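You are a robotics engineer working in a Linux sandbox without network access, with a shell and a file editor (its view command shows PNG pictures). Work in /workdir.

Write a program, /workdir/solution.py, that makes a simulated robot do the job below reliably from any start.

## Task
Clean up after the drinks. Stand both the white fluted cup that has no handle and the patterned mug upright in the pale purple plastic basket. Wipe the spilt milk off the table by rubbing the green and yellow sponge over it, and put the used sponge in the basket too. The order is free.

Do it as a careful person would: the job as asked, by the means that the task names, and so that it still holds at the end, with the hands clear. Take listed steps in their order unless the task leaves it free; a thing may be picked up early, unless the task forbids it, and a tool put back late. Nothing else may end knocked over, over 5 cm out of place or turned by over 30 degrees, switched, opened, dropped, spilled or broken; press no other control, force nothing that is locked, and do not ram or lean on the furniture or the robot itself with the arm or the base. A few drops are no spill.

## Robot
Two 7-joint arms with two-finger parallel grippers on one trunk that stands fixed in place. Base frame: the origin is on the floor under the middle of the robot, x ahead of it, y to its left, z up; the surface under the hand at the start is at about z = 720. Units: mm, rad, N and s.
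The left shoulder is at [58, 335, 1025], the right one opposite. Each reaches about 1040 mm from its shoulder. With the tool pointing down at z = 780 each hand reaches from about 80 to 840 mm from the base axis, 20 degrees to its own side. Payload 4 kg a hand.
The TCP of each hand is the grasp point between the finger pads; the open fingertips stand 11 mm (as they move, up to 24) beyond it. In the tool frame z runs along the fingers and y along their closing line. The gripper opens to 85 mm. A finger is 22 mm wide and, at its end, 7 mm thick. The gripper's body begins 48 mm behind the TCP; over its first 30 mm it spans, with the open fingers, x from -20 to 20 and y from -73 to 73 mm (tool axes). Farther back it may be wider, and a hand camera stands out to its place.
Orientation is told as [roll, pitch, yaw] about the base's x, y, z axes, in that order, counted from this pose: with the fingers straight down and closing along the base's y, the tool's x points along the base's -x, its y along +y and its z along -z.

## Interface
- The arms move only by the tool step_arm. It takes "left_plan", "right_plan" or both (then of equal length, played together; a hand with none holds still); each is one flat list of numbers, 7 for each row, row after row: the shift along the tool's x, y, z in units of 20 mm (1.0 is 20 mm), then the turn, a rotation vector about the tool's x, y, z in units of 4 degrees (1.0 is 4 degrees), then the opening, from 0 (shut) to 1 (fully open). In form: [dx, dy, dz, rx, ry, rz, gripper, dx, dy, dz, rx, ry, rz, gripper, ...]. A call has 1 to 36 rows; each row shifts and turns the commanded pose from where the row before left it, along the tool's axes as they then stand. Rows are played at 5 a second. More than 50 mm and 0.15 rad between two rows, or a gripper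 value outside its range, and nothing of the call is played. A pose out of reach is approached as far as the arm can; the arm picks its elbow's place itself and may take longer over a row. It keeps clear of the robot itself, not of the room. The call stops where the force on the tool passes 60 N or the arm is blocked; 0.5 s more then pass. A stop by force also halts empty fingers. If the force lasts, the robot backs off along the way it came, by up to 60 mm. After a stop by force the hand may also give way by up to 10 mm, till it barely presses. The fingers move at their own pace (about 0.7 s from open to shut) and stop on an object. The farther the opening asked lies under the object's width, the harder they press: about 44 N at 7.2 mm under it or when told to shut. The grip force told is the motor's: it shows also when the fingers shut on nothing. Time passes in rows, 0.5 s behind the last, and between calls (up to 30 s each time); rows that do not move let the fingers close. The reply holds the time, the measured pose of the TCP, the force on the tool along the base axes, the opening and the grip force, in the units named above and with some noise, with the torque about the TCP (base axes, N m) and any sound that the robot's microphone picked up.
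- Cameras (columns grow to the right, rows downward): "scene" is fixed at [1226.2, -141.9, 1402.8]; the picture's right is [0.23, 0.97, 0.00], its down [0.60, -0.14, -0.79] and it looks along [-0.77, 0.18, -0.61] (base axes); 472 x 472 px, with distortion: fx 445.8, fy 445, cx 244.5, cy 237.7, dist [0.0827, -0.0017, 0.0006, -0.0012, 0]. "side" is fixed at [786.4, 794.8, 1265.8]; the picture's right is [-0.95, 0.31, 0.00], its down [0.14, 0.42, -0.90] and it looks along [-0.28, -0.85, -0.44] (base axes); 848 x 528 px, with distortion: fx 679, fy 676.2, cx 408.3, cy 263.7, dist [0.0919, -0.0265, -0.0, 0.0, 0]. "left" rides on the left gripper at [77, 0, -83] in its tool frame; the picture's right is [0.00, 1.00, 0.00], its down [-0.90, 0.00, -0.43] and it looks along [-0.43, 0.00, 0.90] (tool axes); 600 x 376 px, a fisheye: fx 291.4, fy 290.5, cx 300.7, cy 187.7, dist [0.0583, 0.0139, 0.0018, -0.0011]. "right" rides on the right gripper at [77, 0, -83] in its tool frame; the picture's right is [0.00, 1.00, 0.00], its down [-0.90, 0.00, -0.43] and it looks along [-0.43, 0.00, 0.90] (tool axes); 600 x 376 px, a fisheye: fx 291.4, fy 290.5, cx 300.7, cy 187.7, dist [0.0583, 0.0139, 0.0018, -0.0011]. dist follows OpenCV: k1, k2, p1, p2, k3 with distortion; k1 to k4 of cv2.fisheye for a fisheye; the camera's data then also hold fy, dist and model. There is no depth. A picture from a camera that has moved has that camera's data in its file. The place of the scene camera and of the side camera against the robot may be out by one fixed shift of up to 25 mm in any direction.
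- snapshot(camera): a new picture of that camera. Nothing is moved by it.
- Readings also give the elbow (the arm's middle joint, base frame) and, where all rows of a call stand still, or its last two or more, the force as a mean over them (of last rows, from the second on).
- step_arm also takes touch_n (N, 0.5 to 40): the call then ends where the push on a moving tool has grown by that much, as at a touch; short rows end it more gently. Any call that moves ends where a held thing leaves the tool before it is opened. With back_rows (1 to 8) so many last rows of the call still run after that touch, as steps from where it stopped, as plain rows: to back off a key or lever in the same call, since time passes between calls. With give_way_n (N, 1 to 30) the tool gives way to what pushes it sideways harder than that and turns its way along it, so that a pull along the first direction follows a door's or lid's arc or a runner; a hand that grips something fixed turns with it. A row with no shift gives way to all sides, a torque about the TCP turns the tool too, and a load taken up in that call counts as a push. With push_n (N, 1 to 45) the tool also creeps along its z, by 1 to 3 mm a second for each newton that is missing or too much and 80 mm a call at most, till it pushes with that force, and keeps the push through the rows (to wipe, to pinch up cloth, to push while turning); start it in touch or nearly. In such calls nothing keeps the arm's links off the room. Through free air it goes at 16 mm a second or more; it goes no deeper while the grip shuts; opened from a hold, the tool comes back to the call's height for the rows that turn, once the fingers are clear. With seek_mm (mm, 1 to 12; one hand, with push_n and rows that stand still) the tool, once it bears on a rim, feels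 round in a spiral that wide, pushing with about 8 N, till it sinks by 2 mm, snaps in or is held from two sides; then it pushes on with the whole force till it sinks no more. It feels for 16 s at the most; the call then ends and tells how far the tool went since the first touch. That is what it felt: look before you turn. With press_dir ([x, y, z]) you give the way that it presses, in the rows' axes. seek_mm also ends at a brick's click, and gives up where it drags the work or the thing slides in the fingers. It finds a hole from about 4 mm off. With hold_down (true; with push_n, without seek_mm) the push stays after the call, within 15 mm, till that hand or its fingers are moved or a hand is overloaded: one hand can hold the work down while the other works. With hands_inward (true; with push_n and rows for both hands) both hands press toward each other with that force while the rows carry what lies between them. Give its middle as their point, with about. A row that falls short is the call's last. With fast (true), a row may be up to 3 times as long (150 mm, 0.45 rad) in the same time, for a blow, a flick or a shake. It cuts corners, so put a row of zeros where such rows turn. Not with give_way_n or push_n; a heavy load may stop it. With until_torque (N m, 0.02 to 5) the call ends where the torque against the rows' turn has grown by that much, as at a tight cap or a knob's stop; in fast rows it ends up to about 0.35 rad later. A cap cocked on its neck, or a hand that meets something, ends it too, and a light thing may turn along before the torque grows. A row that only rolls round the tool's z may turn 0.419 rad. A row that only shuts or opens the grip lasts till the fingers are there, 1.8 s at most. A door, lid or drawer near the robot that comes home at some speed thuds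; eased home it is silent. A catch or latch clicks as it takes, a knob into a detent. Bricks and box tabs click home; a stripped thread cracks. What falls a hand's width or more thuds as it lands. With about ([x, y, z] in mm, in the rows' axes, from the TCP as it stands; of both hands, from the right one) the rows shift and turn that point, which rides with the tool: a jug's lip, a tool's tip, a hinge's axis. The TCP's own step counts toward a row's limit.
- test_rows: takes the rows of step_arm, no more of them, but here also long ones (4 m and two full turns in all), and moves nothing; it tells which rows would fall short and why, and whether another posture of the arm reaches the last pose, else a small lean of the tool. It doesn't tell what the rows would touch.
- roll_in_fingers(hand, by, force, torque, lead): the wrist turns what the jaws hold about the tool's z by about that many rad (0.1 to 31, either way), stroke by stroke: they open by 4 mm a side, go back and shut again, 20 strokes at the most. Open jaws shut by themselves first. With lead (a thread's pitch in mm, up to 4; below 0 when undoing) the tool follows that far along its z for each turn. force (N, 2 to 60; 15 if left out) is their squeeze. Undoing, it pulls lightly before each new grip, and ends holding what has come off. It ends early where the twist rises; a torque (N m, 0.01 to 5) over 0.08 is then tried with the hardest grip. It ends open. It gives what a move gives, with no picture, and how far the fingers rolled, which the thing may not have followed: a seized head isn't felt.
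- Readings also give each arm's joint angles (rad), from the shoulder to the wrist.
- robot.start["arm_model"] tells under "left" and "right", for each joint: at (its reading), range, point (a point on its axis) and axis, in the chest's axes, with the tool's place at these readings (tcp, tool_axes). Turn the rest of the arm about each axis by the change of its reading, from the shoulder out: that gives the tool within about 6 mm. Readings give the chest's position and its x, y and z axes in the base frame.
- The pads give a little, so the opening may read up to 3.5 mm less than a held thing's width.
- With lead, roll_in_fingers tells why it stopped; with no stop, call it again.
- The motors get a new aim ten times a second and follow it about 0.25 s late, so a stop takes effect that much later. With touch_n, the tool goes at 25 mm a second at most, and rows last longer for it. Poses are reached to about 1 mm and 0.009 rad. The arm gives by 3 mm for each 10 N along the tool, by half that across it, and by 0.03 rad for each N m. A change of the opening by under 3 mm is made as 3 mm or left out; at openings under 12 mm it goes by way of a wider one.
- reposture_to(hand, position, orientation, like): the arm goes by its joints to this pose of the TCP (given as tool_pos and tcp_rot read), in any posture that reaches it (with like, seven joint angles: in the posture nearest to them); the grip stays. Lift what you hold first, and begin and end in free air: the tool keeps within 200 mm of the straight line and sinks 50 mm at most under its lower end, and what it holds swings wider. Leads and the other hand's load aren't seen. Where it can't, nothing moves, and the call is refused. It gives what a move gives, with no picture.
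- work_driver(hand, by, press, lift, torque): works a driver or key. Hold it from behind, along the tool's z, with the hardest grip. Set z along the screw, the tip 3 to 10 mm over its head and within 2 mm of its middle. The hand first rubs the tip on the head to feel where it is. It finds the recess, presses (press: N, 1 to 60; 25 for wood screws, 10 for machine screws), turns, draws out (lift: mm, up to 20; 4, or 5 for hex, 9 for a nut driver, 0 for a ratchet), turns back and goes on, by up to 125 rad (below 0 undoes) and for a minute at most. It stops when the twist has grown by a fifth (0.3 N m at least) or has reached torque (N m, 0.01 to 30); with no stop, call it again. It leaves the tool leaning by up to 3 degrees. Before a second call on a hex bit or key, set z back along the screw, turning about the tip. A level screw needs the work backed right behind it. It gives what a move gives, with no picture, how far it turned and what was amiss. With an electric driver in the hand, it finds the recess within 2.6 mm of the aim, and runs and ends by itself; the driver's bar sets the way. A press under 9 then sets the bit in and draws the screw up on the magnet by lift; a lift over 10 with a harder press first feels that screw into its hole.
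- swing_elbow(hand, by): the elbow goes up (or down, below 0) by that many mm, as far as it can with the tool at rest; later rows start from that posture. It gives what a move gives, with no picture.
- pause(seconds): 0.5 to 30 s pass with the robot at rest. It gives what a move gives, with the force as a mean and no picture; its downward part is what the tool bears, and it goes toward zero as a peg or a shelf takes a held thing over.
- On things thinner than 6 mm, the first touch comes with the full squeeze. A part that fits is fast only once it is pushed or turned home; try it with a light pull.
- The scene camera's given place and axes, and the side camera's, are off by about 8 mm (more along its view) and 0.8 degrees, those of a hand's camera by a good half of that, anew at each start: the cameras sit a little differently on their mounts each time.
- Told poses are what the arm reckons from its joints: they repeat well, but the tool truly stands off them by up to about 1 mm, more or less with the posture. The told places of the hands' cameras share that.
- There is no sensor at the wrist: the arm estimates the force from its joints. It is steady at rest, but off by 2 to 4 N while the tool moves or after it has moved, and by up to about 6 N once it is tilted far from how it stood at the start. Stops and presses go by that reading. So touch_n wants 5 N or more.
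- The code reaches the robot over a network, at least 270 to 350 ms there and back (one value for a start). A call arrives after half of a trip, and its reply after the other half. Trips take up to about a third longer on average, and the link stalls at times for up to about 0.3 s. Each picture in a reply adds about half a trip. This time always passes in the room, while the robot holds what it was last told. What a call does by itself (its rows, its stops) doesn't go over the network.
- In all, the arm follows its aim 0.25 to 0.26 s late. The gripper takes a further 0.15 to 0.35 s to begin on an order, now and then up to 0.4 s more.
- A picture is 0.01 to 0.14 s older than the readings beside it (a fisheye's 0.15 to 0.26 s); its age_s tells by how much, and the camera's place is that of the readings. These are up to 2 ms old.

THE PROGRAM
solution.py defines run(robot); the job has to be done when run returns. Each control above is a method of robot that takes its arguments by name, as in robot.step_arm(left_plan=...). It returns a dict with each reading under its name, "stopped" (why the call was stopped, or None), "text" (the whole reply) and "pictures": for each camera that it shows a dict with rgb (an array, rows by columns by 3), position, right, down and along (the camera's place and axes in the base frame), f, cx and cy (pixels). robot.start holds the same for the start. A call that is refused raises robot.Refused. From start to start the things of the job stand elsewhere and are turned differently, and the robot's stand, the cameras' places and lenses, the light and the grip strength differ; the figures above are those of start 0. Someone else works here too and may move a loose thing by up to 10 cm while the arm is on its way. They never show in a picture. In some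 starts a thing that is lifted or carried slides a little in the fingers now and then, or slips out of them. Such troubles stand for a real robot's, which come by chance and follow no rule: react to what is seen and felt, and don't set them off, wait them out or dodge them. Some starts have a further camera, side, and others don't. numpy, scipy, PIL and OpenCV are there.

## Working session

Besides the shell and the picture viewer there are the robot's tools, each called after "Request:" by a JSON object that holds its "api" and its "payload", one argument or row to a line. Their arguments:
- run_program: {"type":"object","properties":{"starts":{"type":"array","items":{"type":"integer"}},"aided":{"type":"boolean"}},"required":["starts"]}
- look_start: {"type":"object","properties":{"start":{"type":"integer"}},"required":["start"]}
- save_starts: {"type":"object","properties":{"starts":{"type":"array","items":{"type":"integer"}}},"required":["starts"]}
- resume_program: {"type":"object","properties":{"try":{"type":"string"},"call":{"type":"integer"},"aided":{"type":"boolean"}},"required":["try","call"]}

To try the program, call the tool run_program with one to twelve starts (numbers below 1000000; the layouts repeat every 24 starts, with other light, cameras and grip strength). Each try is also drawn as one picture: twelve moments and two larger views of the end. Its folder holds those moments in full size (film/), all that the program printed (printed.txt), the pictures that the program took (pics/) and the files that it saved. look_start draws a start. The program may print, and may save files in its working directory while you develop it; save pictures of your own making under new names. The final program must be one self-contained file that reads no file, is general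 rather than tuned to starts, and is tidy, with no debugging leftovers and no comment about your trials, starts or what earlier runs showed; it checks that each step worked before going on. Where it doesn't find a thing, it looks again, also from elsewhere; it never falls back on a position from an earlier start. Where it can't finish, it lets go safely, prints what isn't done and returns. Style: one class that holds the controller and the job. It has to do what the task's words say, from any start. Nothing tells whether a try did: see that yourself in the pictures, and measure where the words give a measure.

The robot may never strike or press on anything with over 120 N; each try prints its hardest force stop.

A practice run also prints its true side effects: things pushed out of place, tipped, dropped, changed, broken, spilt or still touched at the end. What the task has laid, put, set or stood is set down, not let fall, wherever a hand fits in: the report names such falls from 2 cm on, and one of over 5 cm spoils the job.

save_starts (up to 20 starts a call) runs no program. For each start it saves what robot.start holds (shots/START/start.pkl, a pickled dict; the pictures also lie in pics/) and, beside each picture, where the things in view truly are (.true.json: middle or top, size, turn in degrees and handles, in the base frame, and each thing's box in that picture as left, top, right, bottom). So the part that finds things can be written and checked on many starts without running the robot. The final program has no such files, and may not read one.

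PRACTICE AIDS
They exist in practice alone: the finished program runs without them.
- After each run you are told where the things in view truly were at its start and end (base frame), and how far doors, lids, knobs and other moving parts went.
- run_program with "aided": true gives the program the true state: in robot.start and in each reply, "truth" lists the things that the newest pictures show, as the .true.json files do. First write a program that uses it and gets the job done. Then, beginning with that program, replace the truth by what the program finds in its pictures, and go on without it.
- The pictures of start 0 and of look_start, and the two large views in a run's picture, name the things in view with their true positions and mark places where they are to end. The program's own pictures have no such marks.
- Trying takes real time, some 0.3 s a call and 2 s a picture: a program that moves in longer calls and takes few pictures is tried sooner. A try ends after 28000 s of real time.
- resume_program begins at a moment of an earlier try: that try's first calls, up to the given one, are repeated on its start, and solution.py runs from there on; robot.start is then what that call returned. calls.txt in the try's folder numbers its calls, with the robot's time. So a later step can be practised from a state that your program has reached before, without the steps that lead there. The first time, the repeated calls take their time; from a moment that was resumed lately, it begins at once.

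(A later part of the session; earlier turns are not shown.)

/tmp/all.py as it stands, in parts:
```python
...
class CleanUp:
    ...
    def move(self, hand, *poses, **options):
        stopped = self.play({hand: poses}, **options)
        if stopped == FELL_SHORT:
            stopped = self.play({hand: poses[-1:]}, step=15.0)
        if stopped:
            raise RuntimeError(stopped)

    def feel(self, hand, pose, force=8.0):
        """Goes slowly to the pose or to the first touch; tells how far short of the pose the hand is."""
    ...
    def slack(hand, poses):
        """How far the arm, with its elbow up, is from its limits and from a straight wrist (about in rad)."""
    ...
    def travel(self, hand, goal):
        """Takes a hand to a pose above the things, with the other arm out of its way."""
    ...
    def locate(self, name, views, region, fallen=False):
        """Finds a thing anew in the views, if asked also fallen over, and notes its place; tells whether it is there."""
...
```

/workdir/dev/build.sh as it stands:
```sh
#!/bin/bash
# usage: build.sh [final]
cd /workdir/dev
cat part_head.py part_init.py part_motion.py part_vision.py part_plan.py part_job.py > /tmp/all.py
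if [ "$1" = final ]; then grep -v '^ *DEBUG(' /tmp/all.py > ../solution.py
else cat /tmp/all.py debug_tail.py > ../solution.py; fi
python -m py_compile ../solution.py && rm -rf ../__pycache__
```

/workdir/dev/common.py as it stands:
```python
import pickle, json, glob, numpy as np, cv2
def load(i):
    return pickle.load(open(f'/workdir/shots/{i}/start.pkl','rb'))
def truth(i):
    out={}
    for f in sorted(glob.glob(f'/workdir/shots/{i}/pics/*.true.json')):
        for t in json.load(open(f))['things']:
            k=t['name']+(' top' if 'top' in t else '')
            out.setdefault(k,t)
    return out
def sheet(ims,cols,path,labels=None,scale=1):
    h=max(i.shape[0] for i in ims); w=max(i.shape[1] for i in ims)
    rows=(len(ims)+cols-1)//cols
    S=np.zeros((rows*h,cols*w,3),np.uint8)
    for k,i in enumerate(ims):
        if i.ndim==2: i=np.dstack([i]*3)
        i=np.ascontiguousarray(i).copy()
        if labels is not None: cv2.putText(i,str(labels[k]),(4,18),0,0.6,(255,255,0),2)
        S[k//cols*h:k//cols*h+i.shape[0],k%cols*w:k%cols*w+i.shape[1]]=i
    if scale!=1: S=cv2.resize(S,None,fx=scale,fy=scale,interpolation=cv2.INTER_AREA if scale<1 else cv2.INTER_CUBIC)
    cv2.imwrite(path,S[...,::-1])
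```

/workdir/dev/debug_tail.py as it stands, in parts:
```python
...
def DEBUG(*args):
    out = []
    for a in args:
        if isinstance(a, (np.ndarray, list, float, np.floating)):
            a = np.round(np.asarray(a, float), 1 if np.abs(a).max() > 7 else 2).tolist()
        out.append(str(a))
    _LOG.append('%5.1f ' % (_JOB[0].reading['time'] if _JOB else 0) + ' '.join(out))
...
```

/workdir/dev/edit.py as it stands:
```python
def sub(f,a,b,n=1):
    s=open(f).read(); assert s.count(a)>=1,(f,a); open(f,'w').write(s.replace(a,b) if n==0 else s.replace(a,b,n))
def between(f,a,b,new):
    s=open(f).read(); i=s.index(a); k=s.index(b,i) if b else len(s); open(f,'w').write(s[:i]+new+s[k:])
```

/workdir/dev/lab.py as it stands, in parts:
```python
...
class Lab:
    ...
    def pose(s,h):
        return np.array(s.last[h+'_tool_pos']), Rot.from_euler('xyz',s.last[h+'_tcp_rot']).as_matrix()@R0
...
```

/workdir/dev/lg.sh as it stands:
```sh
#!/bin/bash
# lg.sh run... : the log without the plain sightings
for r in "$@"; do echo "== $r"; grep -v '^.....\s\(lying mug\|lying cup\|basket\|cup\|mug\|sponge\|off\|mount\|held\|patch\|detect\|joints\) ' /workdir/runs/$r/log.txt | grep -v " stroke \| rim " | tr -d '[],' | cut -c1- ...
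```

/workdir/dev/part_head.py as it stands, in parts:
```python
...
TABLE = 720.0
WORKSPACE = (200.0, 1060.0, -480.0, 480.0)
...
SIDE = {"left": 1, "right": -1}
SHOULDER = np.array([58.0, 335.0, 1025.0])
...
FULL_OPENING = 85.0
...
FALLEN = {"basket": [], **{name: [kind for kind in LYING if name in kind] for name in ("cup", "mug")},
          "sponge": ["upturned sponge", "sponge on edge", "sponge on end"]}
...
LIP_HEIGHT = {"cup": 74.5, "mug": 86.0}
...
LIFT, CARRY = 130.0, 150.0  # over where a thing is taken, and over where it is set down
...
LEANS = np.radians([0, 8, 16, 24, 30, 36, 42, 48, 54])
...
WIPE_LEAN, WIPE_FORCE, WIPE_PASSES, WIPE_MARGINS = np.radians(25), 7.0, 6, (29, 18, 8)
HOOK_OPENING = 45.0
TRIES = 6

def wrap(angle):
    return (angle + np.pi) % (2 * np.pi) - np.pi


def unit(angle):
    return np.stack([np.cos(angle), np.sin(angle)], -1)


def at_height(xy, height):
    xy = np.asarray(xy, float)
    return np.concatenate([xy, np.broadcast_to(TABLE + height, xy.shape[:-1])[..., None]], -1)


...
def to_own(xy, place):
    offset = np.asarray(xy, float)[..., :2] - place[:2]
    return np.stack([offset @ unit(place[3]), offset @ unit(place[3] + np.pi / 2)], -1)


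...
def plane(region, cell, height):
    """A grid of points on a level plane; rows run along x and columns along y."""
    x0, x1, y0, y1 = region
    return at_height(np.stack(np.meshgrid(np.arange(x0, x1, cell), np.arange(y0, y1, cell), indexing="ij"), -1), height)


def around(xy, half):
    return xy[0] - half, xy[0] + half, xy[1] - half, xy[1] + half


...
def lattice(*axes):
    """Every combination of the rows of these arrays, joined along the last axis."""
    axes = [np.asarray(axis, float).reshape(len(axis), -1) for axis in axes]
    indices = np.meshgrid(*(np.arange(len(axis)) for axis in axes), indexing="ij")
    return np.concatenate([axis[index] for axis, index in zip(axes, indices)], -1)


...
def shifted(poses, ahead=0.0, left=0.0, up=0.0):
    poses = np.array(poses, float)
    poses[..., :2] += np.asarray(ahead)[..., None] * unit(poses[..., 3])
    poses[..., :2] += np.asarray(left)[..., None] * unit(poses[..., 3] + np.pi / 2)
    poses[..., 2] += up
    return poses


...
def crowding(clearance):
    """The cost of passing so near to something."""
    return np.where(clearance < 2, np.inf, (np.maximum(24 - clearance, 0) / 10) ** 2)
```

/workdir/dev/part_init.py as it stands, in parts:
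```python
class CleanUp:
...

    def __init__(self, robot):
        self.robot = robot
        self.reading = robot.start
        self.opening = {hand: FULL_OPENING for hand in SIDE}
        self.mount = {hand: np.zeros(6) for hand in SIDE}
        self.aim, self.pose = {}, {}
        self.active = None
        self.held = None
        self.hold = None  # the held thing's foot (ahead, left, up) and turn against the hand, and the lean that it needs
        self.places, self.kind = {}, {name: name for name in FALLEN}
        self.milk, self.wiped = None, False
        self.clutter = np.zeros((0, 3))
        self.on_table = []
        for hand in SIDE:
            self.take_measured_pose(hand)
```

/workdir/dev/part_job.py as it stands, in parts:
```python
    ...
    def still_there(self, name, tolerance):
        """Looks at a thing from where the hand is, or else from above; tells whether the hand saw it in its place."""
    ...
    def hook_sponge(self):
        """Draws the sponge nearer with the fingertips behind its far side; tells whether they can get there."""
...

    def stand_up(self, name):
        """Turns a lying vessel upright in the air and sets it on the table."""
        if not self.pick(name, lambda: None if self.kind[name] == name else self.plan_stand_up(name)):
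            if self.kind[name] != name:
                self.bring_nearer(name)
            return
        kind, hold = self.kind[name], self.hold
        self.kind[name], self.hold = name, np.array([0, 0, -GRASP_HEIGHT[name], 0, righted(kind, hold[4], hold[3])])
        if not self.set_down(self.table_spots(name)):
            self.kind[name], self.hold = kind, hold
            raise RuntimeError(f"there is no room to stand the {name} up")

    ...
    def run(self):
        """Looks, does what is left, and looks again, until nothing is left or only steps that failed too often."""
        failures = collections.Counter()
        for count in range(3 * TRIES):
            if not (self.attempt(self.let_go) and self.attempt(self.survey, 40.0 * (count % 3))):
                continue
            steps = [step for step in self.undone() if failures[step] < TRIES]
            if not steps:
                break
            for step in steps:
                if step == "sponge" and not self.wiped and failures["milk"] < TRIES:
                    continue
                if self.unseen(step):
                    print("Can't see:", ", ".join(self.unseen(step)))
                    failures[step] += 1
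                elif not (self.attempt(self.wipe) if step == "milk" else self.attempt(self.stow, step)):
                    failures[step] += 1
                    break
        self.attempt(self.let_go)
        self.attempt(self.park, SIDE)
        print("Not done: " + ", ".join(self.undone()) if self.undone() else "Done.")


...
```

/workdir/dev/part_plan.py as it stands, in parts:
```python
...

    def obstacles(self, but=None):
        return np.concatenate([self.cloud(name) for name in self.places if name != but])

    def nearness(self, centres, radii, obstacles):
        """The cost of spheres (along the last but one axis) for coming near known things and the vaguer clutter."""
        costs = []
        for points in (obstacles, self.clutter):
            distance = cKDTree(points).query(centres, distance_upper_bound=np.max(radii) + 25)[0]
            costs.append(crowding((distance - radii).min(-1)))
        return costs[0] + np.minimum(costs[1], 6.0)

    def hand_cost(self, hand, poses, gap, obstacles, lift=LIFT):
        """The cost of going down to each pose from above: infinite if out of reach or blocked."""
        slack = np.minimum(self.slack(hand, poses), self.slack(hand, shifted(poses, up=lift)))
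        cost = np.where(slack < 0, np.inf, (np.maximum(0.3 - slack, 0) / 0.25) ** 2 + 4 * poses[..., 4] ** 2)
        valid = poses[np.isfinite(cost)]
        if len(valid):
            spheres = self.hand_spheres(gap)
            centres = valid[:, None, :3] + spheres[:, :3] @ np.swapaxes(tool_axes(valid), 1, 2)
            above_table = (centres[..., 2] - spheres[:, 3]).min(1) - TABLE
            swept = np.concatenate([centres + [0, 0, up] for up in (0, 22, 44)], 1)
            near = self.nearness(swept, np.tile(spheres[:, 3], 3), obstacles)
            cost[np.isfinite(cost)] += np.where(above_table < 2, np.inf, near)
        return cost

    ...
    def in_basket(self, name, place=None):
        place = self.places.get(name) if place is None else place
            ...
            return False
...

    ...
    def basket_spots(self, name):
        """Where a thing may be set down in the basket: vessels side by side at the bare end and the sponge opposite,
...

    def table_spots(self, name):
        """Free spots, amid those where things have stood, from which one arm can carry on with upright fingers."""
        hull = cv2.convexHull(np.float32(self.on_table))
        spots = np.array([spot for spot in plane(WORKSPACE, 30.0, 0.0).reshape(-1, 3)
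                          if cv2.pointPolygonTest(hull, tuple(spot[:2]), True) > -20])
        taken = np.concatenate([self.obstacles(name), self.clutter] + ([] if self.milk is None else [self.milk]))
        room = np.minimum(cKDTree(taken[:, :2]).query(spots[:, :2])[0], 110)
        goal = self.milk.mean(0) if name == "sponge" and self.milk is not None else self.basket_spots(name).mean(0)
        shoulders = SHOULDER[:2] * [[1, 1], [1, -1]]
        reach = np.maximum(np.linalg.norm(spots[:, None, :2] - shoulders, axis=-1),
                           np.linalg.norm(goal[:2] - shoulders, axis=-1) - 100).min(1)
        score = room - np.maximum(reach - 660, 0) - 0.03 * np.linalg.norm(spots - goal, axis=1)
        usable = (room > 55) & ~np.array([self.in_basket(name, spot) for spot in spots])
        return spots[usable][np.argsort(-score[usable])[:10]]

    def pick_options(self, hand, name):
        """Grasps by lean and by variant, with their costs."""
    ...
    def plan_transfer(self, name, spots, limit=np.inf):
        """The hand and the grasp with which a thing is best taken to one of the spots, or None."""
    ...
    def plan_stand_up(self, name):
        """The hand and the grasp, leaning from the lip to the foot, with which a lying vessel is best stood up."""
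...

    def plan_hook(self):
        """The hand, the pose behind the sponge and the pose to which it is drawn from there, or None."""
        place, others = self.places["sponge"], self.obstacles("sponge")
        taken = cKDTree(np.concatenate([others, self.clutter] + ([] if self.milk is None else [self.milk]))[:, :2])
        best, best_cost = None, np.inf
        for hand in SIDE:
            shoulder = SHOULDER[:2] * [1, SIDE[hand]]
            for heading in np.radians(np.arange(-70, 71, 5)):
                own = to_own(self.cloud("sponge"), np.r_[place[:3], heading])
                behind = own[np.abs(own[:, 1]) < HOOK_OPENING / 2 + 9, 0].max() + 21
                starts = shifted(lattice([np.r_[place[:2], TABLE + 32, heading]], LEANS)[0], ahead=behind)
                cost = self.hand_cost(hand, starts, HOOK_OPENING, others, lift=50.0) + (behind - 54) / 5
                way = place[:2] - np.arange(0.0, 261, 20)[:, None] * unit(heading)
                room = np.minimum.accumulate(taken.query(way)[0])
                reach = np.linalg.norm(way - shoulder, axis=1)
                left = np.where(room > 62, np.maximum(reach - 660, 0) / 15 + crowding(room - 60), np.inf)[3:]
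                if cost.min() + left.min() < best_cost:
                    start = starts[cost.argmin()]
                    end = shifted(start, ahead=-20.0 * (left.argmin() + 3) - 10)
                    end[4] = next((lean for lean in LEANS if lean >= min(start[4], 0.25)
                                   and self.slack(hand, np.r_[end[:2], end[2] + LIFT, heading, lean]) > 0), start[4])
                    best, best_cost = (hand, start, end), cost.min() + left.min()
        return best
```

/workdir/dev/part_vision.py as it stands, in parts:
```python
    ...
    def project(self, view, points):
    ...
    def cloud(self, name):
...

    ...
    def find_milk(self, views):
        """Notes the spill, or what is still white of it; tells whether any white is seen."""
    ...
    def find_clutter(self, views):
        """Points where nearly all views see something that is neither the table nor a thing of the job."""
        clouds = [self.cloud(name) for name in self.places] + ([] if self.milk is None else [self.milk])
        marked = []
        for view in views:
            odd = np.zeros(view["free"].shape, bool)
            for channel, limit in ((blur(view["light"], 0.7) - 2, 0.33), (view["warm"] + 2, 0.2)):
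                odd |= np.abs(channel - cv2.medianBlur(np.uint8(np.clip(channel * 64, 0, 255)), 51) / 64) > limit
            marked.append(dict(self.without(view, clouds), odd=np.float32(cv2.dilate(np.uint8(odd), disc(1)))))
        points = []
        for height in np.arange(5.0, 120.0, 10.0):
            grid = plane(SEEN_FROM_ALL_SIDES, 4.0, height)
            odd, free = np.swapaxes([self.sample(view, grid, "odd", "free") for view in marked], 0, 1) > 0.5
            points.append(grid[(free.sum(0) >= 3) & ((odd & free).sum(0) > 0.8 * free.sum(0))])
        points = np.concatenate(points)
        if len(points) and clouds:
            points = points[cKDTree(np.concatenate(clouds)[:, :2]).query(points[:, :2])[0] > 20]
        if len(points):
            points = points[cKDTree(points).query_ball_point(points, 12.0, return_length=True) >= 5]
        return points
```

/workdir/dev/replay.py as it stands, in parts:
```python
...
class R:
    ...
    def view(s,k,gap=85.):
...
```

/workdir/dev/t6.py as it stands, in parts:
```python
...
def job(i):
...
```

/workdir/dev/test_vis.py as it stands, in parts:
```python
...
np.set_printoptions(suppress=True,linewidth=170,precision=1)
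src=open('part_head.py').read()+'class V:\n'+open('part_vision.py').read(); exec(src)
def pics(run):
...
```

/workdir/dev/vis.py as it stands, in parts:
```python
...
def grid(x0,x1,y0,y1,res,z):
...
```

View /workdir/dev/a.png

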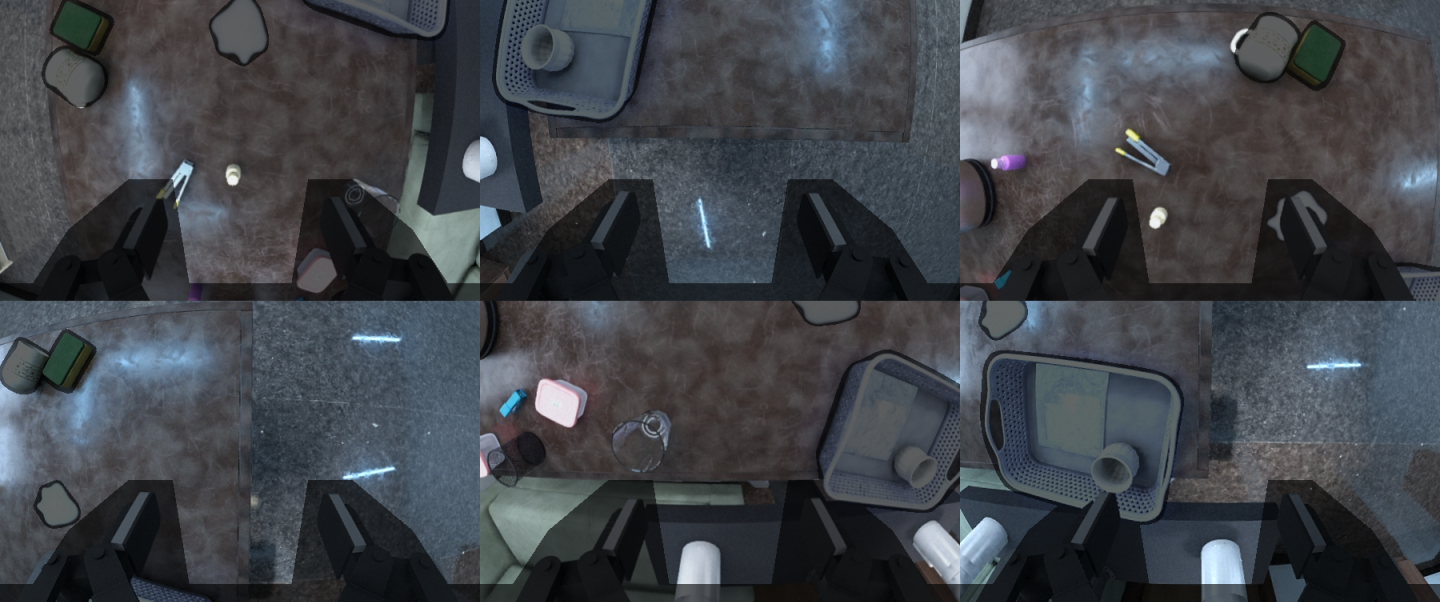

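```bash
cd /workdir/dev; cat t6.py; W=130 ./lg.sh 028_start59 | head -24; grep -n DEBUG part_*.py | cut -c1-170; sed -n 45,160p ../runs/029_start65/calls.txt | awk '{printf "%s:%s%s ", $1,$2,substr($4,2,1)}'
```

```text
import sys,time,pickle,os,types
from common import *
sys.path.insert(0,'/workdir'); sys.dont_write_bytecode=True
import solution as S
from solution import *
np.set_printoptions(suppress=True,linewidth=170,precision=1)
def job(i):
    j=CleanUp(types.SimpleNamespace(start=load(i))); T=truth(i)
    t=T['plastic basket']; j.places['basket']=np.r_[t['centre'][:2],720,wrap(np.radians(t['yaw']-90))]
    t=T['white fluted cup']; j.places['cup']=np.r_[t['centre'][:2],720,0.]
    t=T['patterned mug']; a=np.radians(t['yaw']); j.places['mug']=np.r_[t['centre'][:2]-17.5*unit(a),720,a]
    t=T['sponge']; c=np.array(t['corners'])[:,:2]; e=max([c[1]-c[0],c[2]-c[1]],key=np.linalg.norm); j.places['sponge']=np.r_[t['centre'][:2],720,np.arctan2(e[1],e[0])]
    j.on_table=[j.places[n][:2] for n in('cup','mug','sponge')]
    for h in SIDE: j.pose[h]=np.array([430,200*SIDE[h],1110,0,0.])
    return j,T
def f(p): return '(%.0f %.0f h%.0f l%.0f)'%(*p[:2],*np.degrees(p[3:]))
def sim_pick(j,n,hand,g):
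    j.active=hand; j.pose[hand]=shifted(g,up=LIFT); pl=j.places.pop(n); j.held=n; j.hold=np.r_[to_own(pl,g)[0],0,pl[2]-g[2],0 if n=='sponge' else pl[3]-g[3],g[4]]
def sim_drop(j,spots):
    d=j.plan_drop(spots)
    if d is None: return 'NODROP'
    c=j.drop_options(j.active,j.held,spots,d[4:],j.hold[:3],j.hold[3:4])[1].min()
    j.places[j.held]=j.held_place(d); j.held=None; j.pose[j.active]=shifted(d,up=LIFT); return f(d)+' c%.1f'%c
if __name__=='__main__':
  for i in map(int,sys.argv[1:]) if len(sys.argv)>1 else range(24):
    j,T=job(i); o=[]; t0=time.time()
    m=np.array([590,-47.]) if i in(8,17,21,23) else np.array([570,100.])
    G=plane(around(m,56),2,0).reshape(-1,3); j.milk=G[np.linalg.norm(G[:,:2]-m,axis=1)<54]; j.on_table+=list(j.milk[::20,:2])
    for n in('cup','mug'):
        c=j.plan_transfer(n,j.basket_spots(n),9.)
        if c is None:
            c=j.plan_transfer(n,j.table_spots(n)); 
            if c is None: o.append(n+' NONE'); continue
            sim_pick(j,n,*c); o.append('RELAY '+c[0][0]+f(c[1])+sim_drop(j,j.table_spots(n))); c=j.plan_transfer(n,j.basket_spots(n))
            if c is None: o.append(n+' NONE'); continue
        sim_pick(j,n,*c); o.append(n+' '+c[0][0]+f(c[1])+sim_drop(j,j.basket_spots(n)))
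    c=j.plan_wipe_grasp()
    if c is None:
        h=j.plan_hook(); c=j.plan_transfer('sponge',j.table_spots('sponge'),7. if h else np.inf)
        if c: sim_pick(j,'sponge',*c); o.append('FETCH '+c[0][0]+f(c[1])+sim_drop(j,j.table_spots('sponge')))
        elif h: o.append('HOOK '+h[0][0]+f(h[1])+f(h[2])); j.places['sponge'][:2]+=(h[2]-h[1])[:2]
        c=j.plan_wipe_grasp()
    if c: sim_pick(j,'sponge',*c); o.append('sp '+c[0][0]+f(c[1])+sim_drop(j,j.basket_spots('sponge')))
    else: o.append('sponge NONE')
    print(i,*o,'%.0fs'%(time.time()-t0),flush=True)
== 028_start59
 12.4 survey 602.5 152.2 720.5 978
 12.4 pick cup left 479.1 246.6 769.0 60.0 8.0
 35.4 gripped 69.9 32.0
 37.2 TROUBLE stopped in row 6 (left hand): the held thing left the tool; the commanded pose is now the measured one
 53.4 survey 602.5 152.2 720.5 378
 53.4 pick cup lying at 0 degrees left 571.9 268.3 759.7 11.2 -25.0
 82.9 gripped 70.8 32.2
 85.0 drop cup left 710.0 240.0 769.0 70.0 65.0
 97.6 touch 2.94 69.7 -1.8 -0.8 -0.4
101.4 pick cup left 711.4 242.2 769.0 20.0 8.0
115.7 gripped 70.8 31.7
117.8 drop cup left 449.4 -45.2 772.0 20.0 8.0
129.1 touch 1.87 69.9 0.1 0.2 0.9
132.8 pick mug right 704.6 -178.3 779.0 90.0 0.0
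152.8 gripped 74.1 31.6
154.9 drop mug right 350.0 -22.3 782.0 20.0 0.0
169.9 touch 25.9 69.7 0.7 -0.3 -2.8
173.6 hook left 916.9 136.9 752.0 -30.0 36.0 735.0 241.9 752.0 -30.0 16.0
196.7 pick sponge left 700.4 265.1 752.0 59.8 0.0
212.4 gripped 29.7 11.9
214.5 wipe 621.6 99.7 752.0 578.1 200.4 752.0 60.0 0.0 3 0.0
246.7 change inf
246.7 wipe 621.6 99.7 752.0 578.1 200.4 752.0 60.0 0.0 3 0.0
part_job.py:27:        DEBUG(kind, place, None if old is None else place - old)
part_job.py:57:            DEBUG("mount", *self.mount.values(), SAVE(self.mount))
part_job.py:67:        DEBUG("survey", self.milk is not None and self.milk.mean(0), len(self.clutter))
part_job.py:90:        DEBUG("rim", len(views), np.isfinite(drops).any(0).mean(), self.agreement(drops))
part_job.py:112:            DEBUG("pick", kind, hand, grasp[:3], np.degrees(grasp[3:]))
part_job.py:129:            DEBUG("gripped", self.gap(hand), self.reading[hand + "_gripper_force"])
part_job.py:140:        DEBUG("touch", short - beyond, self.gap(hand), self.reading[hand + "_contact_force"])
part_job.py:155:        DEBUG("drop", name, hand, drop[:3], np.degrees(drop[3:]))
part_job.py:180:            DEBUG("hook", hand, start[:3], np.degrees(start[3:]), end[:3], np.degrees(end[3:]))
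part_job.py:230:        DEBUG("wipe", lanes[0, 0, :3], lanes[-1, -1, :3], np.degrees(lanes[0, 0, 3:]), len(lanes), cost.min())
part_job.py:238:            DEBUG("stroke", self.pose[hand][:3], self.gap(hand), self.reading[hand + "_gripper_force"], self.reading[hand + "_contact_force"])
part_job.py:261:            DEBUG("change", change)
part_job.py:303:            DEBUG("TROUBLE", trouble)
part_motion.py:123:        DEBUG("joints", hand, joints)
part_motion.py:126:        DEBUG("untangle", hand, joints)
part_vision.py:317:        DEBUG("detect", kind, found, [fit[0] for fit in fits] + [0])
part_vision.py:358:                DEBUG("patch", grid[patch > 0].mean(0), patch.sum(), edge, width)
45:95.8n 46:97.1t 47:101.6t 48:104.3t 49:106.4t 50:109.0t 51:115.7t 52:120.5t 53:125.4t 54:127.5t 55:130.5t 56:130.8n 57:134.0t 58:140.8t 59:146.9t 60:152.9t 61:155.7t 62:158.1t 63:158.4n 64:161.6t 65:168.4t 66:174.5t 67:180.4t 68:182.7t 69:185.7t 70:186.0n 71:189.2t 72:196.4t 73:202.4t 74:208.6t 75:210.6t 76:212.9t 77:213.4n 78:215.8t 79:222.7t 80:228.7t 81:234.7t 82:236.7t 83:239.7t 84:240.0n 85:242.6t 86:249.4t 87:255.4t 88:261.6t 89:263.6t 90:265.6t 91:272.6t 92:274.5t 93:276.6t 94:276.9n 95:281.9t 96:282.2n 97:282.6n 98:286.5t 99:286.8n 100:287.3n 101:290.0t 102:290.3n 103:290.8n 104:294.7t 105:296.8t 106:297.0n 107:299.1t 108:299.4n 109:300.6t 110:304.3t 111:306.7t 112:308.8t 113:311.3t 114:318.1t 115:324.1t 116:330.1t 117:336.1t 118:342.1t 119:344.1t 120:346.9t 121:347.2n 122:350.2t 123:357.2t 124:363.2t 125:369.3t 126:375.3t 127:381.3t 128:384.1t 129:386.3t 130:386.6n 131:389.6t 132:396.4t 133:402.4t 134:408.4t 135:414.5t 136:420.5t 137:423.2t 138:426.1t 139:426.4n 140:429.8t 141:430.2n 142:437.2t 143:439.8t 144:441.6t 145:442.0n 146:446.6t 147:446.9n 148:447.4n 149:451.1t 150:451.4n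 151:451.9n 152:454.8t 153:455.1n 154:455.6n 155:459.4t 
```

```bash
cd /workdir/dev; cat > t32.py <<'E'
from replay import *
r=R('029_start65'); j=r.j
for name in FALLEN: j.locate(name,r.survey,WORKSPACE,True)
j.find_milk(r.survey); print(j.milk.mean(0),len(j.milk))
G=plane(around(j.milk.mean(0),100),1.0,0.5); ims=[];lab=[]
for k in r.keys[-26:]:
    v=r.view(k,27); px=j.project(v,G).astype(np.float32)
    ims.append(np.clip(cv2.remap(v['rgb'],px,None,cv2.INTER_LINEAR)*1.6,0,255).astype(np.uint8)); lab.append(f'{k}{v["hand"][0]}'); print(k,v['position'].round(),end='; ')
sheet(ims,7,'a.png',lab)
E
python t32.py
```

```text
[ 647.97 -103.85  720.5 ] 1742
56 [ 411. -155.  908.]; 71 [ 532.   52. 1043.]; 81 [ 533.   53. 1044.]; 90 [ 532.   51. 1043.]; 99 [ 531.   53. 1043.]; 108 [ 533.   53. 1044.]; 120 [ 502. -201.  989.]; 123 [ 597.  182. 1159.]; 124 [ 602. -182. 1156.]; 126 [ 721.  239. 1151.]; 127 [ 724. -242. 1147.]; 129 [ 503.  238. 1155.]; 130 [ 506. -241. 1153.]; 134 [ 516. -183.  974.]; 136 [ 525. -179.  896.]; 151 [ 469.  -32. 1031.]; 162 [ 469.  -34. 1030.]; 173 [ 470.  -34. 1030.]; 175 [707. 125. 999.]; 179 [707. 125. 973.]; 181 [ 595.  222. 1120.]; 182 [ 600. -221. 1116.]; 185 [ 720.  278. 1112.]; 186 [ 723. -281. 1107.]; 188 [ 501.  280. 1116.]; 189 [ 506. -280. 1112.]; 
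```

View /workdir/dev/a.png

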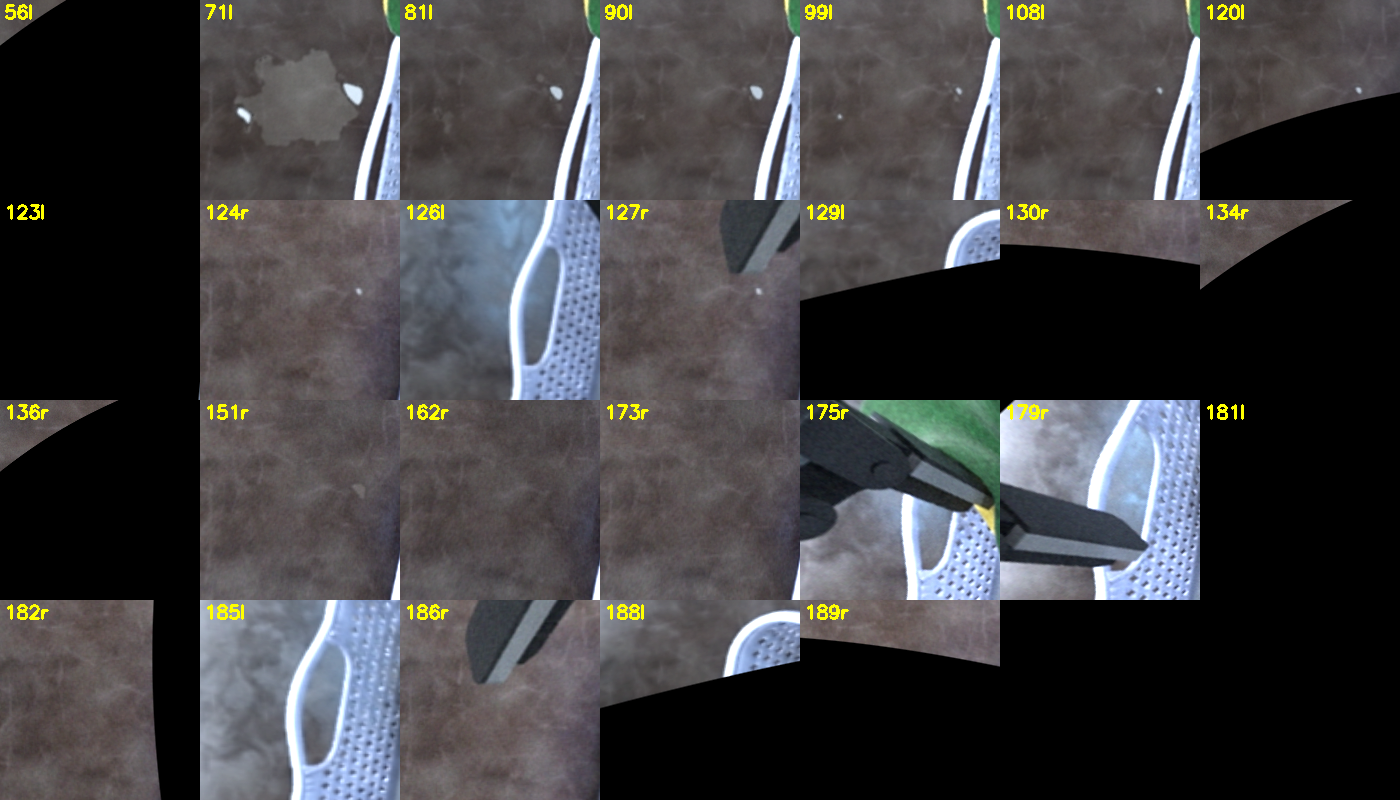

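```bash
cd /workdir/dev; cat > t33.py <<'E'
"""random toppled vessels: can the planner recover?"""
from t6 import *
def scene(i):
    j,T=job(i)
    m=np.array([590,-47.]) if i in(8,17,21,23) else np.array([570,100.])
    G=plane(around(m,56),2,0).reshape(-1,3); j.milk=G[np.linalg.norm(G[:,:2]-m,axis=1)<54]; j.on_table+=list(j.milk[::20,:2])
    C=[]
    for n,r,h in(('drinking glass',25,55),('tiny off-white bottle',14,45),('steel stapler',35,15)):
        if n in T:
            for z in np.arange(5,h+1,10):
                G=plane(around(T[n]['centre'],r),6,z).reshape(-1,3); C.append(G[np.linalg.norm(G[:,:2]-T[n]['centre'][:2],axis=1)<r])
    if C: j.clutter=np.concatenate(C)
    return j
def toppled(i,n,seed):
    rng=np.random.default_rng([i,seed,n=='mug']); j=scene(i)
    if n=='mug': j.places['cup']=np.r_[j.basket_spots('cup')[0],0]
    o=j.places[n].copy(); j.kind[n]=n+' lying at 0 degrees'; tree=cKDTree(np.concatenate([j.obstacles(n),j.clutter]))
    for _ in range(30):
        a=rng.uniform(-np.pi,np.pi); yaw=a+rng.normal()*0.6; last=None
        for d in np.arange(20,rng.uniform(60,115),2):
            j.places[n]=np.r_[o[:2]+d*unit(a),720,yaw]
            if tree.query(j.cloud(n))[0].min()<3.5: break
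            last=j.places[n]
        if last is not None and last[0]<960: j.places[n]=last; return j
if __name__=='__main__':
    res=collections.Counter()
    for seed in map(int,sys.argv[1:]):
      for i in range(24):
        for n in('cup','mug'):
            j=toppled(i,n,seed); p=j.places[n]
            if j.plan_stand_up(n): k='direct'
            elif j.plan_transfer(n,j.table_spots(n)): k='relay'
            elif hasattr(j,'plan_nudge') and j.plan_nudge(n): k='nudge'
            else:
                reach=0
                for h in SIDE:
                    P,c=j.pick_options(h,n); reach+=(np.minimum(j.slack(h,P),j.slack(h,shifted(P,up=LIFT)))>0).sum()
                near={o:round(cKDTree(j.cloud(o)).query(j.cloud(n))[0].min()) for o in j.places if o!=n}; o=min(near,key=near.get)
                k='blocked '+o if reach else 'reach'
                r=min((p[:2]-SHOULDER[:2]*[1,s] for s in(1,-1)),key=np.linalg.norm)
                print(seed,i,n,k,near[o],p[:2],'r%.0f rel yaw %.0f'%(np.linalg.norm(r),np.degrees(wrap(p[3]-np.arctan2(r[1],r[0])))),flush=True)
            res[n,k]+=1
    print(sorted(res.items()))
E
(python t33.py 0 1 > /tmp/o1.txt & python t33.py 2 3 > /tmp/o2.txt; wait); cat /tmp/o1.txt /tmp/o2.txt
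```

```text
0 1 mug reach 73 [925.1  68.5] r907 rel yaw 119
0 13 mug reach 136 [ 810.  -136.8] r778 rel yaw 82
0 15 mug blocked basket 5 [ 569.8 -136.9] r549 rel yaw 83
0 16 cup blocked mug 18 [757.4 280.1] r702 rel yaw 50
1 2 mug blocked basket 4 [ 647.4 -239. ] r597 rel yaw -104
1 15 mug blocked basket 33 [594.6 -98.4] r586 rel yaw 79
1 18 mug reach 377 [ 934.5 -181.6] r890 rel yaw -86
1 20 mug reach 328 [ 932.4 -170.6] r890 rel yaw -42
[(('cup', 'blocked mug'), 1), (('cup', 'direct'), 40), (('cup', 'relay'), 7), (('mug', 'blocked basket'), 3), (('mug', 'direct'), 24), (('mug', 'reach'), 4), (('mug', 'relay'), 17)]
2 0 mug reach 412 [ 934.4 -163.7] r893 rel yaw -43
2 6 mug blocked basket 22 [ 592.3 -302.4] r535 rel yaw -126
2 10 mug reach 59 [864.3 -34.4] r860 rel yaw 60
2 14 cup reach 34 [773.  207.7] r726 rel yaw 89
2 16 mug reach 102 [821.4 280.1] r765 rel yaw 80
2 18 mug reach 342 [ 909.4 -179.6] r865 rel yaw -65
2 22 mug reach 36 [942.8 -77.1] r922 rel yaw 38
3 2 mug blocked basket 5 [ 644.2 -212.7] r599 rel yaw 169
3 12 mug blocked basket 4 [601.  -81.3] r599 rel yaw 114
3 16 mug reach 87 [868.2 274.9] r812 rel yaw 73
3 18 mug reach 306 [957.1 -40.5] r946 rel yaw 110
3 19 mug reach 128 [ 915.5 -205.9] r867 rel yaw -86
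[(('cup', 'direct'), 36), (('cup', 'reach'), 1), (('cup', 'relay'), 11), (('mug', 'blocked basket'), 3), (('mug', 'direct'), 27), (('mug', 'reach'), 8), (('mug', 'relay'), 10)]
```

```bash
cd /workdir/dev; mkdir -p bak3; cp part_*.py bak3/; python - <<'E'
from edit import *
def one(f,a,b):
    assert open(f).read().count(a)==1,(f,a,open(f).read().count(a)); sub(f,a,b)
one('part_head.py','HOOK_OPENING = 45.0\n','HOOK_OPENING, HOOK_HEIGHT = 45.0, {"sponge": 32.0, "cup": 48.0, "mug": 52.0}\nSPONGE_GIVE = 12.0  # so far a finger may dent the sponge on its way to something else\n')
one('part_init.py','        self.on_table = []\n','        self.on_table = []\n        self.bumps = []  # poses in which an empty hand met something unseen\n')
one('part_vision.py','''that is neither the table nor a thing of the job."""''','''that is neither the table nor a thing of the job;
        a new point takes three views, and a known one stays until it is seen to be free."""''')
one('part_vision.py','''            points.append(grid[(free.sum(0) >= 3) & ((odd & free).sum(0) > 0.8 * free.sum(0))])
''','''            known = cKDTree(self.clutter).query(grid, distance_upper_bound=1.0)[0] < 1
            points.append(grid[(known | (free.sum(0) >= 3)) & ((free & ~odd).sum(0) <= 0.19 * free.sum(0))])
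''')
between('part_plan.py','    def obstacles(','    def hand_cost(','''    def obstacles(self, but=None):
        return np.concatenate([self.cloud(name) - [0, 0, SPONGE_GIVE * (name == "sponge")]
                               for name in self.places if name != but])

    def nearness(self, centres, radii, obstacles):
        """The cost of spheres (along the last but one axis) for coming near known things, the vaguer clutter,
        and the space above the clutter, where clear glass hardly shows."""
        def clearance(points, reach):
            return (cKDTree(points).query(centres, distance_upper_bound=np.max(radii) + reach)[0] - radii).min(-1)

        above = at_height(np.unique(self.clutter[self.clutter[:, 2] > TABLE + 10, :2], axis=0), 90.0)
        return (crowding(clearance(obstacles, 25)) + np.minimum(crowding(clearance(self.clutter, 25)), 6.0)
                + (np.clip(55 - clearance(above, 55), 0, 55) / 33) ** 2)

''')
one('part_plan.py','''        valid = poses[np.isfinite(cost)]
''','''        for bump in self.bumps:
            cost += 5 * np.cos(poses[..., 3] - bump[3]) ** 6 * (np.linalg.norm(poses[..., :2] - bump[:2], axis=-1) < 30)
        valid = poses[np.isfinite(cost)]
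''')
between('part_plan.py','    def plan_hook(',None,'''    def plan_hook(self, name):
        """The hand, the pose behind a thing and the pose to which it is drawn from there, or None."""
        cloud, others = self.cloud(name), self.obstacles(name)
        middle = at_height((cloud.min(0) + cloud.max(0))[:2] / 2, HOOK_HEIGHT[name])
        taken = cKDTree(np.concatenate([others, self.clutter] + ([] if self.milk is None else [self.milk]))[:, :2])
        best, best_cost = None, np.inf
        for hand, heading in itertools.product(SIDE, np.radians(np.arange(-180, 181, 5))):
            way = middle[:2] - np.arange(0.0, 261, 20)[:, None] * unit(heading)
            room, inward = taken.query(way)[0], self.depth_in_table(way)
            open_way = np.minimum.accumulate((room > min(62, room[0] - 3)) & (inward > min(-40, inward[0] - 3)))
            reach = np.linalg.norm(way - SHOULDER[:2] * [1, SIDE[hand]], axis=1)
            left = np.where(open_way, np.maximum(reach - 660, 0) / 15 + crowding(room - 60), np.inf)[3:]
            if left.min() >= best_cost:
                continue
            ahead, aside = to_own(cloud, np.r_[middle, heading]).T
            overhang = ahead + np.outer(np.tan(LEANS), cloud[:, 2] - middle[2])
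            behind = overhang[:, np.abs(aside) < HOOK_OPENING / 2 + 9].max(1) + 11 / np.cos(LEANS) + 8
            starts = shifted(lattice([np.r_[middle, heading]], LEANS)[0], ahead=behind)
            cost = self.hand_cost(hand, starts, HOOK_OPENING, others, lift=50.0) + behind / 5
            if cost.min() + left.min() < best_cost:
                start = starts[cost.argmin()]
                end = shifted(start, ahead=-20.0 * (left.argmin() + 3) - 10)
                end[4] = next((lean for lean in LEANS if lean >= min(start[4], 0.25)
                               and self.slack(hand, np.r_[end[:2], end[2] + LIFT, heading, lean]) > 0), start[4])
                if np.isfinite(self.hand_cost(hand, np.linspace(start, end, 9), HOOK_OPENING, others, lift=50.0)).all():
                    best, best_cost = (hand, start, end), cost.min() + left.min()
        return best

''')
one('part_plan.py','''    def table_spots(self, name):''','''    def depth_in_table(self, points):
        """How far each point lies inside the part of the table that is known from where things have stood."""
        hull = cv2.convexHull(np.float32(self.on_table))
        return np.array([cv2.pointPolygonTest(hull, tuple(point[:2]), True) for point in points])

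    def table_spots(self, name):''')
between('part_plan.py','''        hull = cv2.convexHull(np.float32(self.on_table))
        spots =''','        taken = np.concatenate([self.obstacles(name)','''        spots = plane(WORKSPACE, 30.0, 0.0).reshape(-1, 3)
        spots = spots[self.depth_in_table(spots) > -20]
''')
E
tail -5 bak3/part_plan.py | cat -A | tail -3; head -3 part_job.py; sed -n 100,195p part_job.py
```

```text
                    best, best_cost = (hand, start, end), cost.min() + left.min()$
        return best$
$
    # ------------------------------------------------------------------ keeping track

    def locate(self, name, views, region, fallen=False):
        return self.gap(self.active) > GRASP_OPENING[self.held] + 4

    # ------------------------------------------------------------------ handling

    def pick(self, name, plan):
        """Takes a thing with the grasp that plan() gives, planning anew whenever it turns out to have moved;
        tells whether there was a grasp."""
        for _ in range(5):
            choice = plan()
            if choice is None:
                return False
            (hand, grasp), kind, planned = choice, self.kind[name], self.places[name]
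            DEBUG("pick", kind, hand, grasp[:3], np.degrees(grasp[3:]))
            self.travel(hand, shifted(grasp, ahead=-70 * np.sin(grasp[4]), up=LIFT))
            if not self.still_there(name, 8.0) or self.kind[name] != kind:
                continue
            seen = grasp + np.r_[self.places[name][:2] - planned[:2], 0, 0, 0]
            self.move(hand, shifted(seen, up=100), shifted(seen, up=52), step=20.0)
            if kind == name and not self.still_there(name, 6.0):
                continue
            grasp[:2] += self.places[name][:2] - planned[:2]
            self.move(hand, shifted(grasp, up=50))
            if self.feel(hand, grasp) > 5:
                raise RuntimeError(f"the fingers met something on their way to the {name}")
            self.set_opening(hand, GRASP_OPENING[kind])
            place = self.places.pop(name)
            turn = 0.0 if kind in SPONGE else place[3] - grasp[3]
            self.held = name
            self.hold = np.r_[to_own(place, grasp)[0], 0, place[2] - self.pose[hand][2], turn, grasp[4]]
            DEBUG("gripped", self.gap(hand), self.reading[hand + "_gripper_force"])
            if not self.grips():
                raise RuntimeError(f"the fingers missed the {name}")
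            self.rise(hand)
            return True
        raise RuntimeError(f"the {name} keeps moving")

    def lower_and_release(self, pose, most_early):
        """Lowers the held thing toward the pose in which it should stand, and opens the fingers once it does."""
        hand, name, beyond = self.active, self.held, 18.0
        short = self.feel(hand, shifted(pose, up=-beyond), 6.0)
        DEBUG("touch", short - beyond, self.gap(hand), self.reading[hand + "_contact_force"])
        place = self.held_place(self.pose[hand])
        if not 0 < short < beyond + most_early:
            self.clutter = np.r_[self.clutter, [place[:3]]]
            raise RuntimeError(f"the {name} found no footing where it was to stand")
        self.places[name] = np.r_[place[:2], TABLE + self.foot_height(name, place), place[3]]
        self.held = None
        self.set_opening(hand, FULL_OPENING)
        self.rise(hand)

    def set_down(self, spots):
        """Sets the held thing down on the best of the spots; tells whether one of them could be reached."""
        hand, name, drop = self.active, self.held, self.plan_drop(spots)
        if drop is None:
            return False
        DEBUG("drop", name, hand, drop[:3], np.degrees(drop[3:]))
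        self.travel(hand, shifted(drop, up=CARRY))
        if self.in_basket(name, self.held_place(drop)):
            self.check_basket()
            self.travel(hand, shifted(drop, up=CARRY))
        self.lower_and_release(drop, MOST_SLIDE)
        self.still_there(name, 10.0)
        return True

    def bring_nearer(self, name):
        """Moves a thing on the table to where the hands can work with it."""
        limit = 7.0 if name == "sponge" and self.plan_hook() else np.inf
        if self.pick(name, lambda: self.plan_transfer(name, self.table_spots(name), limit)):
            if not self.set_down(self.table_spots(name)):
                raise RuntimeError(f"there is no room to set the {name} down")
        elif name != "sponge" or not self.hook_sponge():
            raise RuntimeError(f"the {name} is out of reach")

    def hook_sponge(self):
        """Draws the sponge nearer with the fingertips behind its far side; tells whether they can get there."""
        for _ in range(4):
            choice = self.plan_hook()
            if choice is None:
                return False
            hand, start, end = choice
            DEBUG("hook", hand, start[:3], np.degrees(start[3:]), end[:3], np.degrees(end[3:]))
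            self.travel(hand, shifted(start, ahead=-100, up=LIFT))
            if not self.still_there("sponge", 5.0):
                continue
            self.opening[hand] = HOOK_OPENING
            self.move(hand, shifted(start, up=50), step=25.0)
            if self.feel(hand, start) > 6:
                raise RuntimeError("the fingers met something behind the sponge")
            self.move(hand, end, step=12.0)
            self.move(hand, shifted(end, ahead=8, up=40), step=15.0)
            self.opening[hand] = FULL_OPENING
            self.move(hand, shifted(end, ahead=-60, up=LIFT))
            self.places["sponge"][:2] += (end - start)[:2]
            self.still_there("sponge", 5.0)
            return True
        raise RuntimeError("the sponge keeps moving")
```

```bash
cd /workdir/dev; python t6.py > /tmp/t6_old.txt; python - <<'E'
from edit import *
def one(f,a,b):
    assert open(f).read().count(a)==1,(f,a,open(f).read().count(a)); sub(f,a,b)
f='part_job.py'
one(f,'''            self.move(hand, shifted(grasp, up=50))
            if self.feel(hand, grasp) > 5:
                raise RuntimeError(f"the fingers met something on their way to the {name}")
''','''            self.reach_down(hand, grasp, name)
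''')
one(f,'''    def pick(self, name, plan):''','''    def reach_down(self, hand, pose, name):
        """Lowers the empty hand gently to its pose at a thing; a touch on the way is noted, to be planned round."""
        self.move(hand, shifted(pose, up=50), step=25.0)
        if self.feel(hand, pose) > 6:
            self.bumps.append(self.pose[hand])
            raise RuntimeError(f"the hand met something on its way to the {name}")

    def pick(self, name, plan):''')
one(f,'self.plan_hook() else','self.plan_hook(name) else')
one(f,'elif name != "sponge" or not self.hook_sponge():','elif not self.hook(name):')
between(f,'    def hook_sponge(','    def stand_up(','''    def hook(self, name):
        """Draws a lying thing nearer with the fingertips behind its far side; tells whether they can get there."""
        for _ in range(4):
            choice = None if self.kind[name] in LIP_HEIGHT else self.plan_hook(name)
            if choice is None:
                return False
            hand, start, end = choice
            DEBUG("hook", name, hand, start[:3], np.degrees(start[3:]), end[:3], np.degrees(end[3:]))
            self.travel(hand, shifted(start, ahead=-100, up=LIFT))
            if not self.still_there(name, 5.0):
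                continue
            self.opening[hand] = HOOK_OPENING
            self.reach_down(hand, start, name)
            self.move(hand, end, step=12.0)
            self.move(hand, shifted(end, ahead=8, up=50), step=15.0)
            self.opening[hand] = FULL_OPENING
            self.move(hand, shifted(end, ahead=-60, up=LIFT))
            self.places[name][:2] += (end - start)[:2]
            self.still_there(name, 5.0)
            return True
        raise RuntimeError(f"the {name} keeps moving")

''')
one(f,'''            for step in steps:
''','''            for step in sorted(steps, key=lambda step: failures[step] // TRIES_IN_A_ROW):
''')
one(f,'range(3 * TRIES)','range(4 * TRIES)')
one('part_head.py','TRIES = 6','TRIES, TRIES_IN_A_ROW = 6, 3')
one('part_plan.py','''            room, inward = taken.query(way)[0], self.depth_in_table(way)
            open_way = np.minimum.accumulate((room > min(62, room[0] - 3)) & (inward > min(-40, inward[0] - 3)))
''','''            room, inward = taken.query(way)[0], self.depth_in_table(way)
            off_the_edge = (inward > min(-40, inward[0] - 3)) | self.in_basket(name)
            open_way = np.minimum.accumulate((room > min(62, room[0] - 3)) & off_the_edge)
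'''.replace('off_the_edge','supported'))
E
./build.sh; sed -i "s/j.plan_hook()/j.plan_hook('sponge')/" t6.py; sed -i "s/hasattr(j,'plan_nudge') and j.plan_nudge(n)/j.plan_hook(n)/" t33.py
python t6.py > /tmp/t6_new.txt; diff <(sed 's/ [0-9]*s$//' /tmp/t6_old.txt) <(sed 's/ [0-9]*s$//' /tmp/t6_new.txt) | sed 's/cup.*\(HOOK\|FETCH\)/\1/' | cut -c1-260; grep -o '[0-9]*s$' /tmp/t6_old.txt | tr '\n' ' '; echo; grep -o '[0-9]*s$' /tmp/t6_new.txt | tr '\n' ' '
```

```text
3c3
< 2 HOOK l(913 194 h-15 l36)(749 238 h-15 l16) sp l(696 252 h-106 l8)(494 -170 h-110 l8) c0.1
---
> 2 HOOK l(912 194 h-15 l30)(748 238 h-15 l16) sp l(696 252 h-106 l8)(494 -170 h-110 l8) c0.1
8c8
< 7 HOOK l(956 242 h-5 l42)(747 261 h-5 l16) sp l(693 265 h-96 l8)(351 -112 h-100 l8) c0.1
---
> 7 HOOK l(958 242 h-5 l42)(749 260 h-5 l16) sp l(693 265 h-96 l8)(351 -112 h-100 l8) c0.1
12c12
< 11 HOOK l(916 138 h-30 l36)(752 233 h-30 l16) sp l(704 260 h61 l0)(371 -156 h60 l0) c0.0
---
> 11 HOOK l(925 145 h-20 l36)(746 210 h-20 l16) sp l(690 230 h61 l0)(371 -156 h60 l0) c0.0
19c19
< 18 HOOK l(891 339 h0 l24)(761 339 h0 l16) sp l(706 339 h-92 l0)(374 5 h-90 l0) c0.0
---
> 18 HOOK l(893 344 h5 l24)(763 333 h5 l16) sp l(706 328 h-92 l0)(374 5 h-90 l0) c0.0
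1s 1s 2s 1s 1s 1s 1s 2s 1s 1s 1s 1s 1s 2s 1s 1s 2s 2s 2s 1s 1s 1s 1s 1s 
2s 1s 2s 1s 1s 1s 1s 2s 1s 1s 1s 1s 1s 2s 2s 1s 2s 3s 2s 2s 1s 1s 2s 1s 
```

```bash
cd /workdir/dev; (python t33.py 0 1 > /tmp/o1.txt & python t33.py 2 3 > /tmp/o2.txt; wait); cat /tmp/o1.txt /tmp/o2.txt
```

```text
0 1 mug reach 73 [925.1  68.5] r907 rel yaw 119
0 15 mug blocked basket 5 [ 569.8 -136.9] r549 rel yaw 83
0 16 cup blocked mug 18 [757.4 280.1] r702 rel yaw 50
1 2 mug blocked basket 4 [ 647.4 -239. ] r597 rel yaw -104
1 15 mug blocked basket 33 [594.6 -98.4] r586 rel yaw 79
1 18 mug reach 377 [ 934.5 -181.6] r890 rel yaw -86
1 20 mug reach 328 [ 932.4 -170.6] r890 rel yaw -42
[(('cup', 'blocked mug'), 1), (('cup', 'direct'), 40), (('cup', 'relay'), 7), (('mug', 'blocked basket'), 3), (('mug', 'direct'), 24), (('mug', 'nudge'), 1), (('mug', 'reach'), 3), (('mug', 'relay'), 17)]
2 0 mug reach 412 [ 934.4 -163.7] r893 rel yaw -43
2 6 mug blocked basket 22 [ 592.3 -302.4] r535 rel yaw -126
2 18 mug reach 342 [ 909.4 -179.6] r865 rel yaw -65
2 22 mug reach 36 [942.8 -77.1] r922 rel yaw 38
3 2 mug blocked basket 5 [ 644.2 -212.7] r599 rel yaw 169
3 12 mug blocked basket 4 [601.  -81.3] r599 rel yaw 114
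3 18 mug reach 306 [957.1 -40.5] r946 rel yaw 110
3 19 mug reach 128 [ 915.5 -205.9] r867 rel yaw -86
[(('cup', 'direct'), 36), (('cup', 'nudge'), 1), (('cup', 'relay'), 11), (('mug', 'blocked basket'), 3), (('mug', 'direct'), 27), (('mug', 'nudge'), 3), (('mug', 'reach'), 5), (('mug', 'relay'), 10)]
```

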